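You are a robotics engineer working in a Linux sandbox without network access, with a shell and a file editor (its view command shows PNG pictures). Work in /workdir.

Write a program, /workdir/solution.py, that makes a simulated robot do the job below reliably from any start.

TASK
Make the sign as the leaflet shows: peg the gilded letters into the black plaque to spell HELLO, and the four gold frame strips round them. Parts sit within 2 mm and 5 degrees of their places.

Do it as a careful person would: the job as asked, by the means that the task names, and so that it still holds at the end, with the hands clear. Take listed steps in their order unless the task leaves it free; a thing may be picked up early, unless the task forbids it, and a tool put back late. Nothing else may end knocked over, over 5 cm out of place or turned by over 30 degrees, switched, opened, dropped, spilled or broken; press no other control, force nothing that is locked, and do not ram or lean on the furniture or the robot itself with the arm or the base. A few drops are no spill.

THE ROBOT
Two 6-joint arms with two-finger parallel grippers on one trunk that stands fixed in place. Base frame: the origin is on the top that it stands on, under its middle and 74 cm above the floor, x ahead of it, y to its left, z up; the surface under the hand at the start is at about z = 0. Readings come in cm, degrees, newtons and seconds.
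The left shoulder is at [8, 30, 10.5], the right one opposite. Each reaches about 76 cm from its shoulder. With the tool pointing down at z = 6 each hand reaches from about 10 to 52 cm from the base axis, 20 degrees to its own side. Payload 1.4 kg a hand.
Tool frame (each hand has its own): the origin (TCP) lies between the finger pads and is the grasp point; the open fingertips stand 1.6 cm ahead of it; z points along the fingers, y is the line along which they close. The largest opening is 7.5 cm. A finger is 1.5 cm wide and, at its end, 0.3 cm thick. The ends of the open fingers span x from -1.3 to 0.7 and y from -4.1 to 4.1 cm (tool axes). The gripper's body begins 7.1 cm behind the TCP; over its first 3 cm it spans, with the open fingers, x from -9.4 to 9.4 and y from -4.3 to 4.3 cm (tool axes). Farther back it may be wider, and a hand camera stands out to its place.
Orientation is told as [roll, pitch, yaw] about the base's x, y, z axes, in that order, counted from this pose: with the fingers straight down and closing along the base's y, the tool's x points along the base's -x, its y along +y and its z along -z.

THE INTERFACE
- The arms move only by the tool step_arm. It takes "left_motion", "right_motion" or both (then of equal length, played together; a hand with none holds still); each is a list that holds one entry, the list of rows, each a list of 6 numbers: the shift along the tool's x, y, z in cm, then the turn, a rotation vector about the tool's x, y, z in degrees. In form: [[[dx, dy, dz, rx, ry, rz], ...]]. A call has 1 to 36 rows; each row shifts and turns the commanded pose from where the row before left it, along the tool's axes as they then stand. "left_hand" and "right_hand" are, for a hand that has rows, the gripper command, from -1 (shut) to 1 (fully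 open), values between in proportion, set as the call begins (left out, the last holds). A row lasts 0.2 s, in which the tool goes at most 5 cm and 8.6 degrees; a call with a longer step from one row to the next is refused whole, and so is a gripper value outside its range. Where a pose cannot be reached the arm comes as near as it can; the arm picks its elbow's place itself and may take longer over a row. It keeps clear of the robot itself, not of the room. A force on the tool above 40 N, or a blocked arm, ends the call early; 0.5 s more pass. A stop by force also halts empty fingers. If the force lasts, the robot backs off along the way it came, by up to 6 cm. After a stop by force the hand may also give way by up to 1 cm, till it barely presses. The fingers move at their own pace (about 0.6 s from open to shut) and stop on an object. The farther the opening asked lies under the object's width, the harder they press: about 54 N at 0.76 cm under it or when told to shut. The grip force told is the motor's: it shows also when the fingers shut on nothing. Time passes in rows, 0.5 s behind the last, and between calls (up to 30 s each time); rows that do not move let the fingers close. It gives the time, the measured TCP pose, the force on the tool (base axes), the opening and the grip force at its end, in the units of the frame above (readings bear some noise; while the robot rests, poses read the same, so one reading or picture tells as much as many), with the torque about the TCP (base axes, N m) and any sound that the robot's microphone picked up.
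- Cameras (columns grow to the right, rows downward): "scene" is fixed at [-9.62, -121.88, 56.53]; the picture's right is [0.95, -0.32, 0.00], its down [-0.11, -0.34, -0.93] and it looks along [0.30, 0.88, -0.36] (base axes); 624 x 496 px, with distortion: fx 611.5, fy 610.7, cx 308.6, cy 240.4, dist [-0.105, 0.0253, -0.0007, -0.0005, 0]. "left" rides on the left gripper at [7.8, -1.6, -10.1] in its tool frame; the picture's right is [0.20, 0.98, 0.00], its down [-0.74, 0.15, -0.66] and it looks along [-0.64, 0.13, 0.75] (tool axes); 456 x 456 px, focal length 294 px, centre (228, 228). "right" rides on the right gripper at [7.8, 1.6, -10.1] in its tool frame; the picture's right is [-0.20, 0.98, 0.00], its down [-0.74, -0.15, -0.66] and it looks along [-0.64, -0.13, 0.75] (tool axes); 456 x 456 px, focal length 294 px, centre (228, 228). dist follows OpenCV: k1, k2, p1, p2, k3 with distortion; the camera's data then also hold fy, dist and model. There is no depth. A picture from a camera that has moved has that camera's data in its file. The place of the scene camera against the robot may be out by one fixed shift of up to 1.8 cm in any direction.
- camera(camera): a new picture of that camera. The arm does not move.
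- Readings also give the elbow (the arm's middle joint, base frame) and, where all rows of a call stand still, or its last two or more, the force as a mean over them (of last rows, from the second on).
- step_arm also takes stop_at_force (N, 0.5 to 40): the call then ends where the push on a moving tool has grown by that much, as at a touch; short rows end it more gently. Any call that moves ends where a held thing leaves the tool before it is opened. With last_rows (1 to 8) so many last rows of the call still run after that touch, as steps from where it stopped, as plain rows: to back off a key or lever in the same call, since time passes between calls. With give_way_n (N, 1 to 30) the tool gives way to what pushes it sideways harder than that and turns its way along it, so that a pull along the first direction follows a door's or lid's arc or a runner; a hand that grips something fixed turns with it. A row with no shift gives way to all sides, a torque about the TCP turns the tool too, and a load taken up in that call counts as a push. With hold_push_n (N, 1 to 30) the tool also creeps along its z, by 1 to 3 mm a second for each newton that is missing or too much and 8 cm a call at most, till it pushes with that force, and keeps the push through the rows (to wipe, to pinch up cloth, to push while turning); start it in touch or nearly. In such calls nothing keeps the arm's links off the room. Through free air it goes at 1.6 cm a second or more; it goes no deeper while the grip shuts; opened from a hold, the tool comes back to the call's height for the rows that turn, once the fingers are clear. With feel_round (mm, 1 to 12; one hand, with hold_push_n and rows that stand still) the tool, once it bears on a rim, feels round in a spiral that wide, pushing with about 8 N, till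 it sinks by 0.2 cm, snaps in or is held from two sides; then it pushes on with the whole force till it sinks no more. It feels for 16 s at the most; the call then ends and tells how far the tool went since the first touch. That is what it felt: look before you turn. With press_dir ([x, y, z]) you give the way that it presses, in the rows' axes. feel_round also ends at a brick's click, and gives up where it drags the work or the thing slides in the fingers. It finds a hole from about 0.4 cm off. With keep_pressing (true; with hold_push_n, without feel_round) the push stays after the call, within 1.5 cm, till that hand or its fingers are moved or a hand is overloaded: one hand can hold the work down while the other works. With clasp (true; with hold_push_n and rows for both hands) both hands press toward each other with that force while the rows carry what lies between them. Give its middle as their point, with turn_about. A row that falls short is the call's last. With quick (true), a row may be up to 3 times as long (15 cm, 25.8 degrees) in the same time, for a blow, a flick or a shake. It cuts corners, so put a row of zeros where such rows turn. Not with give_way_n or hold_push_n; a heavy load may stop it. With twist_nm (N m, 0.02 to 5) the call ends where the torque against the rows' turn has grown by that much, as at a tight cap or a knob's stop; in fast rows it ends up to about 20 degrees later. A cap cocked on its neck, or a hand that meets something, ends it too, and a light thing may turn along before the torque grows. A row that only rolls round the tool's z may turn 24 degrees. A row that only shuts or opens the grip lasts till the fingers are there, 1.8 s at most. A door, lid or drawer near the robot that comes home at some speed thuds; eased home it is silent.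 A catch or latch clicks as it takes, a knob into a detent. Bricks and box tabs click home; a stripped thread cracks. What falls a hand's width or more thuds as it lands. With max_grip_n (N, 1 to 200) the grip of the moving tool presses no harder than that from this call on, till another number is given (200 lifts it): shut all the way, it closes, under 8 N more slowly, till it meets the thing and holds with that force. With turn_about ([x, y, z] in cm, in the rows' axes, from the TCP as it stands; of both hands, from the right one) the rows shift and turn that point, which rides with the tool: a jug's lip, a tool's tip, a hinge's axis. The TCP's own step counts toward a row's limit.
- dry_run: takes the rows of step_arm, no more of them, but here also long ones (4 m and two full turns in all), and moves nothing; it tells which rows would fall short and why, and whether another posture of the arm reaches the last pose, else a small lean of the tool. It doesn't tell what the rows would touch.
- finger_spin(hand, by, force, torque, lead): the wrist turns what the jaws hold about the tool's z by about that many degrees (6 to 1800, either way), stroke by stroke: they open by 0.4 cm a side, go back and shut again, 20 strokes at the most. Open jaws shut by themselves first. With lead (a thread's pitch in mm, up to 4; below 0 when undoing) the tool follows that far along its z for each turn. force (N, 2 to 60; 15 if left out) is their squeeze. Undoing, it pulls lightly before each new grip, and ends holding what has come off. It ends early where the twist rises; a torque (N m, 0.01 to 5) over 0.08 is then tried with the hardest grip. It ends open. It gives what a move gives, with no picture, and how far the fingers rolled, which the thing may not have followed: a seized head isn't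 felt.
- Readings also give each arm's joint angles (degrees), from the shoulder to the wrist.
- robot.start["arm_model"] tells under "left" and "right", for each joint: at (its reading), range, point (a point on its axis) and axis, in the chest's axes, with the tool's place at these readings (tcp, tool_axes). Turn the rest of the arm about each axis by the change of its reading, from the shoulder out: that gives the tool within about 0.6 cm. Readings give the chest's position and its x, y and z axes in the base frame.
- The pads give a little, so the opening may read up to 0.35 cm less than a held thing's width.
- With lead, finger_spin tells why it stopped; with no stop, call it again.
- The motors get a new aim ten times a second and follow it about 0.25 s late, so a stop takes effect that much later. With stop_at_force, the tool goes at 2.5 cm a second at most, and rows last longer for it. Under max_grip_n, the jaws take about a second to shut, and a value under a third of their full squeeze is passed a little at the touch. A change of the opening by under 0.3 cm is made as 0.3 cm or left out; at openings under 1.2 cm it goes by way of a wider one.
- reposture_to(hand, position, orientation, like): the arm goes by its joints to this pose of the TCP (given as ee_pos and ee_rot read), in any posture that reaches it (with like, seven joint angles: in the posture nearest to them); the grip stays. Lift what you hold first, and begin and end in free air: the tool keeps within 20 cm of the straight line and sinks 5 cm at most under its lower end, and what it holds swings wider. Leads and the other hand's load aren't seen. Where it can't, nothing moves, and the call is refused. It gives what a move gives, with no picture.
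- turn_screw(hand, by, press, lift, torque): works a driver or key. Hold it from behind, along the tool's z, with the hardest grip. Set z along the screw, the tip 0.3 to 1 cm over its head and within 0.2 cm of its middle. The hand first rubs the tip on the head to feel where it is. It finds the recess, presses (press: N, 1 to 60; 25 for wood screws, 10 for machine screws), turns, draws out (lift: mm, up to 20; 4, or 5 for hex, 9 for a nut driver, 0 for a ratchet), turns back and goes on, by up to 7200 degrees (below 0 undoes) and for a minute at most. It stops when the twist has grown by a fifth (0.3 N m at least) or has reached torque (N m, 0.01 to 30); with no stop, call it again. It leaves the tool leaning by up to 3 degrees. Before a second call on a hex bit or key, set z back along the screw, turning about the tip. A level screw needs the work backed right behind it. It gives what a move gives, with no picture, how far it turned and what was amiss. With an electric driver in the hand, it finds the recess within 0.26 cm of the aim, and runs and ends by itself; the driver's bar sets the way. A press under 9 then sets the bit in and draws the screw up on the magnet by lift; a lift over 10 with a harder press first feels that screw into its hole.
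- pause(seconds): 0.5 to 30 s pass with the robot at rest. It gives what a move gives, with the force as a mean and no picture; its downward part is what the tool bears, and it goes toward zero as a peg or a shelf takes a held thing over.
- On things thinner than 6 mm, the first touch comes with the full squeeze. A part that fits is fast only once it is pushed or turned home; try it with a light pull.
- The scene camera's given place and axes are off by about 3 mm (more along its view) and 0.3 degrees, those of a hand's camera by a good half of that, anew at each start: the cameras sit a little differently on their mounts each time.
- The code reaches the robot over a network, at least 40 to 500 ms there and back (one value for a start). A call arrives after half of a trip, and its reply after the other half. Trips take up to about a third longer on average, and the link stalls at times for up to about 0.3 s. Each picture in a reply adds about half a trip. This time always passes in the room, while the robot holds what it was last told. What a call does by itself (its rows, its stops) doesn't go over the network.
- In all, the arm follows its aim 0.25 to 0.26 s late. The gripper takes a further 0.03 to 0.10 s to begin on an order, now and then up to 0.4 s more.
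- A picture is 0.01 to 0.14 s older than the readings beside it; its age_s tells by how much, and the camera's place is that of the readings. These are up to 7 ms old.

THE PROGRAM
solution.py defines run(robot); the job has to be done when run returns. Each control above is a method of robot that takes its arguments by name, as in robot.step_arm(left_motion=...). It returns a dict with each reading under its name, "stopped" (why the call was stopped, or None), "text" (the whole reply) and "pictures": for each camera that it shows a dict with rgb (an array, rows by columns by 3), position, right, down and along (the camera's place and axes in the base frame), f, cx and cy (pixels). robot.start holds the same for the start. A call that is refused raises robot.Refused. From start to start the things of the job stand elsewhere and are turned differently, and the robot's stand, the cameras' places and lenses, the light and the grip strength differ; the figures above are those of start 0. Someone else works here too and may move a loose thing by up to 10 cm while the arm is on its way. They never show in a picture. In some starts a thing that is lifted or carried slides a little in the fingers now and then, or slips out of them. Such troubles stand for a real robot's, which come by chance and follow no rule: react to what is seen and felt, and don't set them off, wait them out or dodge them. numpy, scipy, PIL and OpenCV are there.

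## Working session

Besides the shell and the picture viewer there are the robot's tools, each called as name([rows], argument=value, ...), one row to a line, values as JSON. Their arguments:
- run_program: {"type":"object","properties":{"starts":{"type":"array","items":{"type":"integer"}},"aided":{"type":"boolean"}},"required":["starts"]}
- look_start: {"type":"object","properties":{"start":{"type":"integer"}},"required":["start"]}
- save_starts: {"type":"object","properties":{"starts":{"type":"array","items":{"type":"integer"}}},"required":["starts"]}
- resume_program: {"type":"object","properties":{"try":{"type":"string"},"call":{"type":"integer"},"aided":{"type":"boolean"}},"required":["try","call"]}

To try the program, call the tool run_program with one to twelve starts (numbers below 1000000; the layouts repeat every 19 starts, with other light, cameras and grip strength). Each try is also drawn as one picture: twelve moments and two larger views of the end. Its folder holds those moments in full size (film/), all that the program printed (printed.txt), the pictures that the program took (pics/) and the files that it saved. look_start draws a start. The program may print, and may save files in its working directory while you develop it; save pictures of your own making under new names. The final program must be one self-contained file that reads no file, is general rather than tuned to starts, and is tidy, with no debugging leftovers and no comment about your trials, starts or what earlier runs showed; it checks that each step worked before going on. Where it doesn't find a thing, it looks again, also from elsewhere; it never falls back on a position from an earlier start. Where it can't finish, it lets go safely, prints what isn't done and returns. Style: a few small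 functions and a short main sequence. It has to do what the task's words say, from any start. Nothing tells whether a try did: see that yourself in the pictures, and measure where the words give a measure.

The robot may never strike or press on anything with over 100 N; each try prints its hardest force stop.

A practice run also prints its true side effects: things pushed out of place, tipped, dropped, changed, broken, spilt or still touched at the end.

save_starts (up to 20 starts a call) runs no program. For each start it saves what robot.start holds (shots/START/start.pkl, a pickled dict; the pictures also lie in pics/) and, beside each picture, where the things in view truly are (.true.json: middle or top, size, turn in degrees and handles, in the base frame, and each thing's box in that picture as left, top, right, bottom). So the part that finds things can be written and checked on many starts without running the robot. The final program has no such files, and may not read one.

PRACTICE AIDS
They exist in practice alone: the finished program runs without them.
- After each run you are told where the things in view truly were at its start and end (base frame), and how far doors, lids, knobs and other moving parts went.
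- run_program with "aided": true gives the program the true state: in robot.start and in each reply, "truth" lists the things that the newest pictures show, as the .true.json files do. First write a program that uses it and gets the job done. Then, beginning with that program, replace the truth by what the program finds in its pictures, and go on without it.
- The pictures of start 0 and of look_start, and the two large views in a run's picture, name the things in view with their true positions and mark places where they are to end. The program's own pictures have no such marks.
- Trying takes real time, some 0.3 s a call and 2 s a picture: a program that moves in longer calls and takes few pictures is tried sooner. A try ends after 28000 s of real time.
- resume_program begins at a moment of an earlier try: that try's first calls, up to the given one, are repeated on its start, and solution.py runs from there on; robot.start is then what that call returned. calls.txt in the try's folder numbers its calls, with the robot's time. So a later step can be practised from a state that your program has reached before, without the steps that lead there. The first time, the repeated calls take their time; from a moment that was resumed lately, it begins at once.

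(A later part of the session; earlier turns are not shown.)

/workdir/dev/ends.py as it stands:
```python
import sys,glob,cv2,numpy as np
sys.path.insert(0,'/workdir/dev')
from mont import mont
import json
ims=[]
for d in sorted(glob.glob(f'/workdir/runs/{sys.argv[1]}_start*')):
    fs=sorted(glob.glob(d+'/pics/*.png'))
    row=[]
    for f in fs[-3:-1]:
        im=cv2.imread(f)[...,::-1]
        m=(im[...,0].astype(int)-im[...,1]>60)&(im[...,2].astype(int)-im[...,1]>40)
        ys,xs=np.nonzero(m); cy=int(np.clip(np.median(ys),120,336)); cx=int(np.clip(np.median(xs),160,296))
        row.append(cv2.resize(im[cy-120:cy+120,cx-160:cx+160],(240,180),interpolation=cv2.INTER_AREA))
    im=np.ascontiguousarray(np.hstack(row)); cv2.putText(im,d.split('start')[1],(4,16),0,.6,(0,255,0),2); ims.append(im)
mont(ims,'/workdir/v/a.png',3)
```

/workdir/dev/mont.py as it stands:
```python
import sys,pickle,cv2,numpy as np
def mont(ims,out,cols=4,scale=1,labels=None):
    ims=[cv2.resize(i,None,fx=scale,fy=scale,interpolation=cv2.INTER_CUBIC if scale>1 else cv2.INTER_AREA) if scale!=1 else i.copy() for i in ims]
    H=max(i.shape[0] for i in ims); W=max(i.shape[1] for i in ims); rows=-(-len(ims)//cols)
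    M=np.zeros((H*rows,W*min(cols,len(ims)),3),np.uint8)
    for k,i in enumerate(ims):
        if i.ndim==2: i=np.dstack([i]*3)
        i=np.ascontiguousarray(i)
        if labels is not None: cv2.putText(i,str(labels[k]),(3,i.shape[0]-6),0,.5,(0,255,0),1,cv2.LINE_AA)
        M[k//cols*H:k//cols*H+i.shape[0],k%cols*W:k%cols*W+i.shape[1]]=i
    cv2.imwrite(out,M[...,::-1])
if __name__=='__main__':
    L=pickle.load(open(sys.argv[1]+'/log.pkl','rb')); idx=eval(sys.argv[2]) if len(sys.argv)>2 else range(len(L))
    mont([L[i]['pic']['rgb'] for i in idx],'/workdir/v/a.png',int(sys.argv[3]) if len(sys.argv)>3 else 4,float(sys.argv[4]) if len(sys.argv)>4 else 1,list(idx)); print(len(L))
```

run_program(starts=[131,132,133,134,135,136,137,158,163,166,167,168])

```text
start 131: the program ran to its end; ended at 1404 s after 606 calls; force stops 0; side effects: none; picture: runs/047_start131/film.png
truly, at the start (base frame, cm): gilded letter middle [40.6, -33.1, 1.1], turned -132.0 degrees; gilded letter middle [46.3, 31.7, 2.3], turned 73.0 degrees; gilded letter middle [32.6, 24.5, 2.2], turned -118.0 degrees; gilded letter middle [19.5, 16.4, 1.1], turned 50.0 degrees; gilded letter middle [25.3, 43.4, 1.1], turned -103.0 degrees; long frame strip middle [40.7, 5.0, 2.4], turned -90.0 degrees; long frame strip middle [45.5, 5.0, 2.4], turned 90.0 degrees; short frame strip middle [30.7, -26.0, 2.2], turned -76.0 degrees; short frame strip middle [39.5, -19.2, 2.4], turned 19.0 degrees; sign project board middle [35.7, 5.0, 1.1], turned -90.0 degrees; black sign plaque middle [30.1, 5.0, 1.8], turned -90.0 degrees; sign leaflet middle [62.7, 3.1, 13.3], turned -91.0 degrees; masking tape middle [64.7, -62.0, 1.3], turned 110.0 degrees
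truly, at the end (base frame, cm): gilded letter middle [30.1, 14.6, 2.7], turned -90.0 degrees; gilded letter middle [30.1, 9.8, 2.7], turned -90.0 degrees; gilded letter middle [30.1, 5.0, 2.7], turned -90.0 degrees; gilded letter middle [30.1, 0.2, 2.7], turned -90.0 degrees; gilded letter middle [30.1, -4.6, 2.7], turned 91.0 degrees; long frame strip middle [25.1, 5.0, 2.7], turned -90.0 degrees; long frame strip middle [35.1, 5.0, 2.7], turned 90.0 degrees; short frame strip middle [30.0, -9.4, 2.7], turned 0.0 degrees; short frame strip middle [30.2, 19.4, 2.7], turned 180.0 degrees
The sign is made.

start 132: the program ran to its end; ended at 1081 s after 557 calls; force stops 0; side effects: none; picture: runs/047_start132/film.png
truly, at the start (base frame, cm): gilded letter middle [37.7, -46.3, 1.7], turned 154.0 degrees; gilded letter middle [45.5, 15.7, 1.6], turned 33.0 degrees; gilded letter middle [13.0, 25.5, 1.1], turned -178.0 degrees; gilded letter middle [13.6, 14.8, 1.1], turned 110.0 degrees; gilded letter middle [39.6, 25.3, 1.9], turned -24.0 degrees; long frame strip middle [36.9, -10.0, 2.4], turned -94.0 degrees; long frame strip middle [40.5, -10.0, 2.4], turned 90.0 degrees; short frame strip middle [43.6, -34.3, 1.7], turned 9.0 degrees; short frame strip middle [27.5, -44.5, 2.2], turned 169.0 degrees; sign leaflet middle [57.1, -9.7, 13.3], turned -89.0 degrees; sign project board middle [30.7, -10.0, 1.1], turned -90.0 degrees; black sign plaque middle [25.1, -10.0, 1.8], turned -90.0 degrees; thread spool middle [60.7, 57.0, 2.2], turned 90.0 degrees
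truly, at the end (base frame, cm): gilded letter middle [25.1, -0.5, 2.7], turned -90.0 degrees; gilded letter middle [25.2, -5.2, 2.7], turned -90.0 degrees; gilded letter middle [25.1, -14.9, 2.7], turned -90.0 degrees; gilded letter middle [25.1, -10.0, 2.7], turned -90.0 degrees; gilded letter middle [25.1, -19.7, 2.7], turned -90.0 degrees; long frame strip middle [20.1, -10.1, 2.7], turned -90.0 degrees; long frame strip middle [30.1, -10.1, 2.7], turned 90.0 degrees; short frame strip middle [25.2, -24.5, 2.7], turned 0.0 degrees; short frame strip middle [25.1, 4.3, 2.7], turned -180.0 degrees; black sign plaque middle [25.1, -10.0, 1.8], turned -90.0 degrees
Setback: the fingers met something
The sign is made.

start 133: the program ran to its end; ended at 1052 s after 600 calls; force stops 0; side effects: none; picture: runs/047_start133/film.png
truly, at the start (base frame, cm): gilded letter middle [26.0, -36.7, 2.2], turned 0.0 degrees; gilded letter middle [19.7, 13.6, 1.2], turned 35.0 degrees; gilded letter middle [17.7, 28.0, 1.1], turned -165.0 degrees; gilded letter middle [47.0, 34.0, 0.8], turned 21.0 degrees; gilded letter middle [38.5, 15.5, 2.4], turned -23.0 degrees; long frame strip middle [40.7, -5.0, 2.4], turned -90.0 degrees; long frame strip middle [45.3, -7.5, 2.4], turned -83.0 degrees; short frame strip middle [40.6, -44.7, 1.1], turned 166.0 degrees; short frame strip middle [37.0, -29.4, 2.3], turned -147.0 degrees; black sign plaque middle [30.1, -5.0, 1.8], turned -90.0 degrees; sign leaflet middle [62.3, -9.8, 13.3], turned -87.0 degrees; sign project board middle [35.7, -5.0, 1.1], turned -90.0 degrees; thread spool middle [65.7, 62.0, 2.2], turned 90.0 degrees
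truly, at the end (base frame, cm): gilded letter middle [30.1, 4.5, 2.7], turned 90.0 degrees; gilded letter middle [30.1, -0.2, 2.7], turned -90.0 degrees; gilded letter middle [30.1, -5.0, 2.7], turned -90.0 degrees; gilded letter middle [30.1, -9.8, 2.7], turned -90.0 degrees; gilded letter middle [30.2, -14.6, 2.7], turned -90.0 degrees; long frame strip middle [25.1, -5.1, 2.7], turned -90.0 degrees; long frame strip middle [35.2, -5.0, 2.7], turned 90.0 degrees; short frame strip middle [30.2, -19.4, 2.7], turned 0.0 degrees; short frame strip middle [30.2, 9.4, 2.7], turned -179.0 degrees
The sign is made.

start 134: the program ran to its end; ended at 1079 s after 518 calls; force stops 0; side effects: none; picture: runs/047_start134/film.png
truly, at the start (base frame, cm): gilded letter middle [42.2, -31.3, 1.6], turned 20.0 degrees; gilded letter middle [45.2, 43.7, 1.1], turned -1.0 degrees; gilded letter middle [24.8, 40.4, 1.7], turned 169.0 degrees; gilded letter middle [35.4, 43.6, 1.8], turned 68.0 degrees; gilded letter middle [25.1, 28.0, 2.2], turned -175.0 degrees; long frame strip middle [40.7, 5.0, 2.4], turned -90.0 degrees; long frame strip middle [45.5, 5.0, 2.4], turned 90.0 degrees; short frame strip middle [34.8, -21.1, 2.3], turned 4.0 degrees; short frame strip middle [36.3, -14.2, 2.3], turned -174.0 degrees; sign project board middle [35.7, 5.0, 1.1], turned -90.0 degrees; black sign plaque middle [30.1, 5.0, 1.8], turned -90.0 degrees; sign leaflet middle [61.3, 1.4, 13.3], turned -87.0 degrees; masking tape middle [64.7, -62.0, 1.3], turned 110.0 degrees
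truly, at the end (base frame, cm): gilded letter middle [30.1, 14.6, 2.7], turned 90.0 degrees; gilded letter middle [30.1, 9.8, 2.7], turned -90.0 degrees; gilded letter middle [30.1, 5.0, 2.7], turned -90.0 degrees; gilded letter middle [30.1, 0.2, 2.7], turned -90.0 degrees; gilded letter middle [30.1, -4.6, 2.7], turned 90.0 degrees; long frame strip middle [25.1, 5.0, 2.7], turned -90.0 degrees; long frame strip middle [35.1, 5.0, 2.7], turned 90.0 degrees; short frame strip middle [30.0, -9.4, 2.7], turned 0.0 degrees; short frame strip middle [30.1, 19.4, 2.7], turned 180.0 degrees
The sign is made.

start 135: the program ran to its end; ended at 1069 s after 579 calls; force stops 0; side effects: none; picture: runs/047_start135/film.png
truly, at the start (base frame, cm): gilded letter middle [24.7, -35.7, 2.2], turned -160.0 degrees; gilded letter middle [46.7, 33.0, 1.1], turned -89.0 degrees; gilded letter middle [19.4, 19.1, 1.1], turned -177.0 degrees; gilded letter middle [53.8, 24.4, 1.1], turned 11.0 degrees; gilded letter middle [20.4, 3.6, 1.1], turned 171.0 degrees; long frame strip middle [40.7, -5.0, 2.4], turned -90.0 degrees; long frame strip middle [45.5, -5.0, 2.4], turned 90.0 degrees; short frame strip middle [40.1, -29.1, 1.7], turned -92.0 degrees; short frame strip middle [39.3, -39.0, 2.2], turned 155.0 degrees; black sign plaque middle [30.1, -5.0, 1.8], turned -90.0 degrees; sign leaflet middle [62.6, -9.8, 13.3], turned -91.0 degrees; sign project board middle [35.7, -5.0, 1.1], turned -90.0 degrees; thread spool middle [65.7, 62.0, 2.2], turned 90.0 degrees
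truly, at the end (base frame, cm): gilded letter middle [30.0, 4.6, 2.7], turned -90.0 degrees; gilded letter middle [30.1, -0.2, 2.7], turned -89.0 degrees; gilded letter middle [30.1, -5.0, 2.7], turned -90.0 degrees; gilded letter middle [30.1, -9.9, 2.7], turned -90.0 degrees; gilded letter middle [30.0, -14.6, 2.7], turned -89.0 degrees; long frame strip middle [25.1, -5.0, 2.7], turned -90.0 degrees; long frame strip middle [35.1, -5.1, 2.7], turned 90.0 degrees; short frame strip middle [30.0, 9.4, 2.7], turned 180.0 degrees; short frame strip middle [30.0, -19.4, 2.7], turned 0.0 degrees
The sign is made.

start 136: the program ran to its end; ended at 969 s after 498 calls; force stops 0; side effects: none; picture: runs/047_start136/film.png
truly, at the start (base frame, cm): gilded letter middle [29.4, -38.3, 2.2], turned 124.0 degrees; gilded letter middle [20.3, 24.5, 1.1], turned 165.0 degrees; gilded letter middle [51.7, 20.5, 1.1], turned -80.0 degrees; gilded letter middle [27.8, 34.6, 1.1], turned 101.0 degrees; gilded letter middle [36.3, 35.6, 1.1], turned -151.0 degrees; long frame strip middle [40.7, -5.0, 2.4], turned -90.0 degrees; long frame strip middle [45.5, -5.0, 2.4], turned 90.0 degrees; short frame strip middle [37.2, -43.5, 1.3], turned 136.0 degrees; short frame strip middle [37.6, -23.9, 1.7], turned 161.0 degrees; black sign plaque middle [30.1, -5.0, 1.8], turned -90.0 degrees; sign project board middle [35.7, -5.0, 1.1], turned -90.0 degrees; sign leaflet middle [61.5, -7.7, 13.3], turned -93.0 degrees
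truly, at the end (base frame, cm): gilded letter middle [30.0, 4.6, 2.7], turned 90.0 degrees; gilded letter middle [30.1, -0.2, 2.7], turned -90.0 degrees; gilded letter middle [30.1, -9.8, 2.7], turned -90.0 degrees; gilded letter middle [30.1, -5.0, 2.7], turned -91.0 degrees; gilded letter middle [30.0, -14.6, 2.7], turned -90.0 degrees; long frame strip middle [25.1, -5.0, 2.7], turned -90.0 degrees; long frame strip middle [35.1, -5.0, 2.7], turned 90.0 degrees; short frame strip middle [30.1, -19.4, 2.7], turned 0.0 degrees; short frame strip middle [30.1, 9.4, 2.7], turned 180.0 degrees
The sign is made.

start 137: the program ran to its end; ended at 1075 s after 555 calls; force stops 0; side effects: none; picture: runs/047_start137/film.png
truly, at the start (base frame, cm): gilded letter middle [27.9, -27.9, 2.2], turned 122.0 degrees; gilded letter middle [48.0, 38.3, 1.7], turned -128.0 degrees; gilded letter middle [23.4, 40.3, 1.7], turned 38.0 degrees; gilded letter middle [38.4, 45.6, 1.8], turned -67.0 degrees; gilded letter middle [24.7, 28.7, 2.3], turned 79.0 degrees; long frame strip middle [40.7, 5.0, 2.4], turned -90.0 degrees; long frame strip middle [45.5, 5.0, 2.4], turned 90.0 degrees; short frame strip middle [33.2, -19.5, 2.4], turned 37.0 degrees; short frame strip middle [38.1, -27.3, 2.2], turned -160.0 degrees; black sign plaque middle [30.1, 5.0, 1.8], turned -90.0 degrees; sign leaflet middle [62.0, 1.4, 13.3], turned -89.0 degrees; sign project board middle [35.7, 5.0, 1.1], turned -90.0 degrees; masking tape middle [64.7, -62.0, 1.3], turned 110.0 degrees
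truly, at the end (base frame, cm): gilded letter middle [30.1, 14.6, 2.7], turned 90.0 degrees; gilded letter middle [30.1, 9.7, 2.7], turned -91.0 degrees; gilded letter middle [30.1, 5.0, 2.7], turned -90.0 degrees; gilded letter middle [30.1, 0.1, 2.7], turned -90.0 degrees; gilded letter middle [30.1, -4.7, 2.7], turned -90.0 degrees; long frame strip middle [25.1, 4.9, 2.7], turned -90.0 degrees; long frame strip middle [35.2, 5.0, 2.7], turned 90.0 degrees; short frame strip middle [30.1, -9.5, 2.7], turned 0.0 degrees; short frame strip middle [30.1, 19.3, 2.7], turned 180.0 degrees
The sign is made.

start 158: the program ran to its end; ended at 1129 s after 592 calls; force stops 0; side effects: none; picture: runs/047_start158/film.png
truly, at the start (base frame, cm): gilded letter middle [35.4, -43.8, 2.2], turned 17.0 degrees; gilded letter middle [48.4, 10.4, 1.7], turned 49.0 degrees; gilded letter middle [28.1, 24.1, 1.8], turned 17.0 degrees; gilded letter middle [43.8, 23.2, 1.8], turned 85.0 degrees; gilded letter middle [19.4, 8.7, 1.1], turned -55.0 degrees; long frame strip middle [39.8, -16.6, 2.4], turned 95.0 degrees; long frame strip middle [45.5, -15.0, 2.4], turned 90.0 degrees; short frame strip middle [48.6, -39.7, 1.7], turned 11.0 degrees; short frame strip middle [17.5, -38.1, 1.1], turned -130.0 degrees; thread spool middle [65.7, 52.0, 2.2], turned 90.0 degrees; black sign plaque middle [30.1, -15.0, 1.8], turned -90.0 degrees; front cover middle [33.1, -40.0, -25.1], turned -90.0 degrees; blue sample page middle [33.1, 10.0, -25.0], turned -90.0 degrees; sign project board middle [35.7, -15.0, 1.1], turned -90.0 degrees
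truly, at the end (base frame, cm): gilded letter middle [30.1, -5.5, 2.7], turned 90.0 degrees; gilded letter middle [30.2, -10.3, 2.7], turned -90.0 degrees; gilded letter middle [30.2, -19.9, 2.7], turned -90.0 degrees; gilded letter middle [30.1, -15.0, 2.7], turned -90.0 degrees; gilded letter middle [30.1, -24.6, 2.7], turned -89.0 degrees; long frame strip middle [35.2, -15.1, 2.7], turned 90.0 degrees; long frame strip middle [25.1, -15.1, 2.7], turned -90.0 degrees; short frame strip middle [30.2, -29.5, 2.7], turned 0.0 degrees; short frame strip middle [30.1, -0.7, 2.7], turned -179.0 degrees; black sign plaque middle [30.1, -15.1, 1.8], turned -90.0 degrees
The sign is made.

start 163: the program ran to its end; ended at 1029 s after 571 calls; force stops 0; side effects: none; picture: runs/047_start163/film.png
truly, at the start (base frame, cm): gilded letter middle [40.6, -33.8, 2.2], turned 164.0 degrees; gilded letter middle [12.9, 20.6, 1.1], turned -169.0 degrees; gilded letter middle [44.2, 25.8, 1.7], turned -88.0 degrees; gilded letter middle [44.8, 34.7, 1.8], turned -175.0 degrees; gilded letter middle [32.2, 38.5, 1.6], turned -11.0 degrees; long frame strip middle [35.7, 0.0, 2.4], turned -90.0 degrees; long frame strip middle [44.1, -4.2, 1.7], turned 87.0 degrees; short frame strip middle [18.9, -23.1, 1.7], turned 120.0 degrees; short frame strip middle [28.8, -32.0, 1.7], turned 3.0 degrees; sign project board middle [30.7, 0.0, 1.1], turned -90.0 degrees; sign leaflet middle [56.7, -2.5, 13.3], turned -90.0 degrees; black sign plaque middle [25.1, 0.0, 1.8], turned -90.0 degrees; masking tape middle [59.7, -67.0, 1.3], turned 110.0 degrees; thread spool middle [60.7, 67.0, 2.2], turned 90.0 degrees
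truly, at the end (base frame, cm): gilded letter middle [25.1, 9.6, 2.7], turned 90.0 degrees; gilded letter middle [25.1, 4.8, 2.7], turned -90.0 degrees; gilded letter middle [25.1, 0.0, 2.7], turned -90.0 degrees; gilded letter middle [25.1, -4.9, 2.7], turned -90.0 degrees; gilded letter middle [25.1, -9.7, 2.7], turned -90.0 degrees; long frame strip middle [20.1, -0.1, 2.7], turned -90.0 degrees; long frame strip middle [30.1, 0.0, 2.7], turned 90.0 degrees; short frame strip middle [25.1, -14.5, 2.7], turned 0.0 degrees; short frame strip middle [25.1, 14.3, 2.7], turned -180.0 degrees
The sign is made.

start 166: the program ran to its end; ended at 1087 s after 565 calls; force stops 0; side effects: none; picture: runs/047_start166/film.png
truly, at the start (base frame, cm): gilded letter middle [20.5, -17.6, 1.1], turned 3.0 degrees; gilded letter middle [27.3, 42.8, 1.6], turned 162.0 degrees; gilded letter middle [40.2, 45.2, 1.1], turned 98.0 degrees; gilded letter middle [45.9, 28.3, 2.3], turned -81.0 degrees; gilded letter middle [20.3, 2.2, 1.1], turned 165.0 degrees; long frame strip middle [40.7, 5.0, 2.4], turned -90.0 degrees; long frame strip middle [46.9, 2.0, 2.1], turned 79.0 degrees; short frame strip middle [48.4, -25.1, 1.6], turned -56.0 degrees; short frame strip middle [36.7, -26.0, 2.2], turned -95.0 degrees; sign project board middle [35.7, 5.0, 1.1], turned -90.0 degrees; black sign plaque middle [30.1, 5.0, 1.8], turned -90.0 degrees; sign leaflet middle [62.6, 6.9, 13.3], turned -89.0 degrees; masking tape middle [64.7, -62.0, 1.3], turned 110.0 degrees
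truly, at the end (base frame, cm): gilded letter middle [30.2, 14.6, 2.7], turned 90.0 degrees; gilded letter middle [30.1, 9.7, 2.7], turned -90.0 degrees; gilded letter middle [30.2, 4.9, 2.7], turned -90.0 degrees; gilded letter middle [30.1, 0.2, 2.7], turned -90.0 degrees; gilded letter middle [30.1, -4.7, 2.7], turned 90.0 degrees; long frame strip middle [25.1, 4.9, 2.7], turned -90.0 degrees; long frame strip middle [35.1, 4.9, 2.7], turned 90.0 degrees; short frame strip middle [30.2, 19.4, 2.7], turned 179.0 degrees; short frame strip middle [30.1, -9.4, 2.7], turned 0.0 degrees
The sign is made.

start 167: the program ran to its end; ended at 1031 s after 563 calls; force stops 0; side effects: none; picture: runs/047_start167/film.png
truly, at the start (base frame, cm): gilded letter middle [22.0, -17.1, 1.6], turned 85.0 degrees; gilded letter middle [22.3, 34.4, 1.5], turned 175.0 degrees; gilded letter middle [36.9, 44.0, 1.7], turned 9.0 degrees; gilded letter middle [30.6, 43.8, 1.8], turned 90.0 degrees; gilded letter middle [20.3, 12.0, 1.1], turned -10.0 degrees; long frame strip middle [40.7, 5.0, 2.4], turned -90.0 degrees; long frame strip middle [45.5, 5.0, 2.4], turned 90.0 degrees; short frame strip middle [29.3, -26.0, 2.2], turned -21.0 degrees; short frame strip middle [48.9, -25.8, 1.7], turned -152.0 degrees; sign project board middle [35.7, 5.0, 1.1], turned -90.0 degrees; black sign plaque middle [30.1, 5.0, 1.8], turned -90.0 degrees; sign leaflet middle [60.8, 9.4, 13.3], turned -89.0 degrees; masking tape middle [64.7, -62.0, 1.3], turned 110.0 degrees
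truly, at the end (base frame, cm): gilded letter middle [30.1, 14.5, 2.7], turned 90.0 degrees; gilded letter middle [30.1, 9.7, 2.7], turned -90.0 degrees; gilded letter middle [30.1, 4.9, 2.7], turned -90.0 degrees; gilded letter middle [30.1, 0.1, 2.7], turned -90.0 degrees; gilded letter middle [30.1, -4.7, 2.7], turned -90.0 degrees; long frame strip middle [25.1, 4.9, 2.7], turned -90.0 degrees; long frame strip middle [35.1, 4.9, 2.7], turned 90.0 degrees; short frame strip middle [30.1, -9.5, 2.7], turned 0.0 degrees; short frame strip middle [30.1, 19.4, 2.7], turned -179.0 degrees
Setback: the O slipped out of the fingers
The sign is made.

start 168: the program ran to its end; ended at 1095 s after 546 calls; force stops 0; side effects: none; picture: runs/047_start168/film.png
truly, at the start (base frame, cm): gilded letter middle [45.3, -27.3, 1.5], turned -173.0 degrees; gilded letter middle [39.4, 32.9, 2.3], turned -171.0 degrees; gilded letter middle [26.3, 39.9, 1.1], turned 14.0 degrees; gilded letter middle [14.6, 17.7, 1.1], turned 68.0 degrees; gilded letter middle [14.6, 2.0, 1.1], turned 40.0 degrees; long frame strip middle [37.3, -2.7, 2.4], turned 92.0 degrees; long frame strip middle [40.5, 0.0, 2.4], turned 90.0 degrees; short frame strip middle [29.3, -18.2, 2.2], turned 0.0 degrees; short frame strip middle [25.6, -32.6, 2.2], turned 13.0 degrees; sign project board middle [30.7, 0.0, 1.1], turned -90.0 degrees; sign leaflet middle [55.5, 2.1, 13.3], turned -91.0 degrees; black sign plaque middle [25.1, 0.0, 1.8], turned -90.0 degrees; masking tape middle [59.7, -67.0, 1.3], turned 110.0 degrees; thread spool middle [60.7, 67.0, 2.2], turned 90.0 degrees
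truly, at the end (base frame, cm): gilded letter middle [25.1, 9.5, 2.7], turned -91.0 degrees; gilded letter middle [25.1, 4.7, 2.7], turned -90.0 degrees; gilded letter middle [25.0, 0.0, 2.7], turned -90.0 degrees; gilded letter middle [25.0, -4.9, 2.7], turned -90.0 degrees; gilded letter middle [25.0, -9.7, 2.7], turned 91.0 degrees; long frame strip middle [30.1, -0.1, 2.7], turned 90.0 degrees; long frame strip middle [20.0, -0.1, 2.7], turned -90.0 degrees; short frame strip middle [25.0, 14.3, 2.7], turned -180.0 degrees; short frame strip middle [25.0, -14.4, 2.7], turned 0.0 degrees
The sign is made.
```

```bash
cd /workdir; python dev/ends.py 047; cmp solution.py dev/final_044.py && echo final-in-place; sed -n 1,30p solution.py; grep -n -i -E "open\(|pickle|truth|start [0-9]|run [0-9]|DEV" solution.py; cat runs/04[47]_start*/printed.txt | grep -v "^$" | sort | uniq -c
```

```text
final-in-place
"""Peg the letters of HELLO and the four frame strips into the black plaque.

Both arms are first calibrated on the plaque's holes. Each loose part is then measured by fitting its
model to hand-camera pictures, picked up, passed from hand to hand where it lies the wrong way up or
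out of reach of its place, pegged in and checked. Lengths are in cm and angles in degrees.
"""
import collections
import contextlib
import copy
import functools
import itertools

import cv2
import numpy as np
from scipy.optimize import least_squares
from scipy.spatial.transform import Rotation

# ---------------------------------------------------------------------------------------- geometry

X, Y, Z = np.eye(3)
norm = np.linalg.norm
RANDOM = np.random.default_rng(0)


class Setback(Exception):
    """A step did not work, so the part has to be looked at afresh."""


def rot(vector):
    vector = np.array(vector, float)
      1 Setback: it is not clear how the short strip sits in the fingers
      1 Setback: the E is not where it was
      1 Setback: the L slipped out of the fingers
      1 Setback: the O slipped out of the fingers
      1 Setback: the fingers met something
      1 Setback: the long strip is not home
      2 Setback: the pegs of the short strip do not find their holes
      1 Setback: the short strip is not where it was
      1 Setback: the short strip slipped out of the fingers
     24 The sign is made.
```

View /workdir/v/a.png

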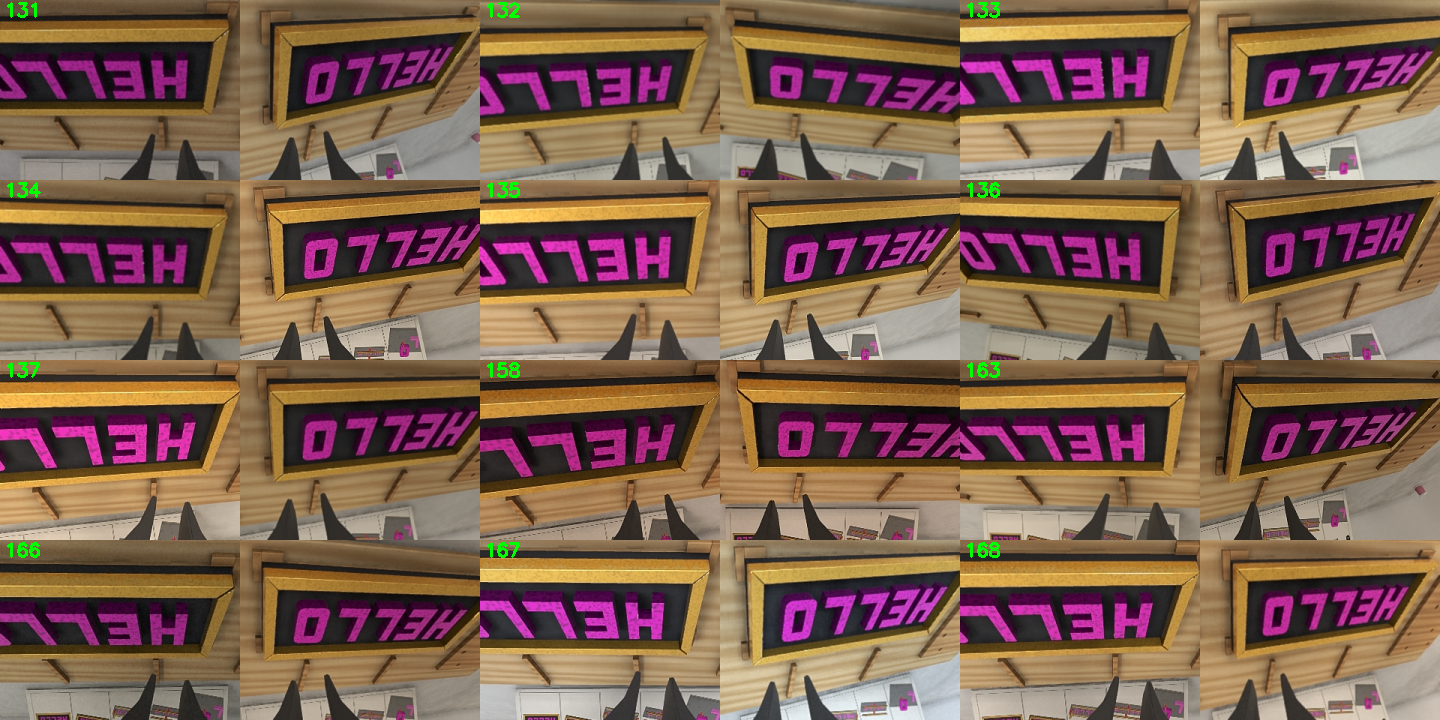

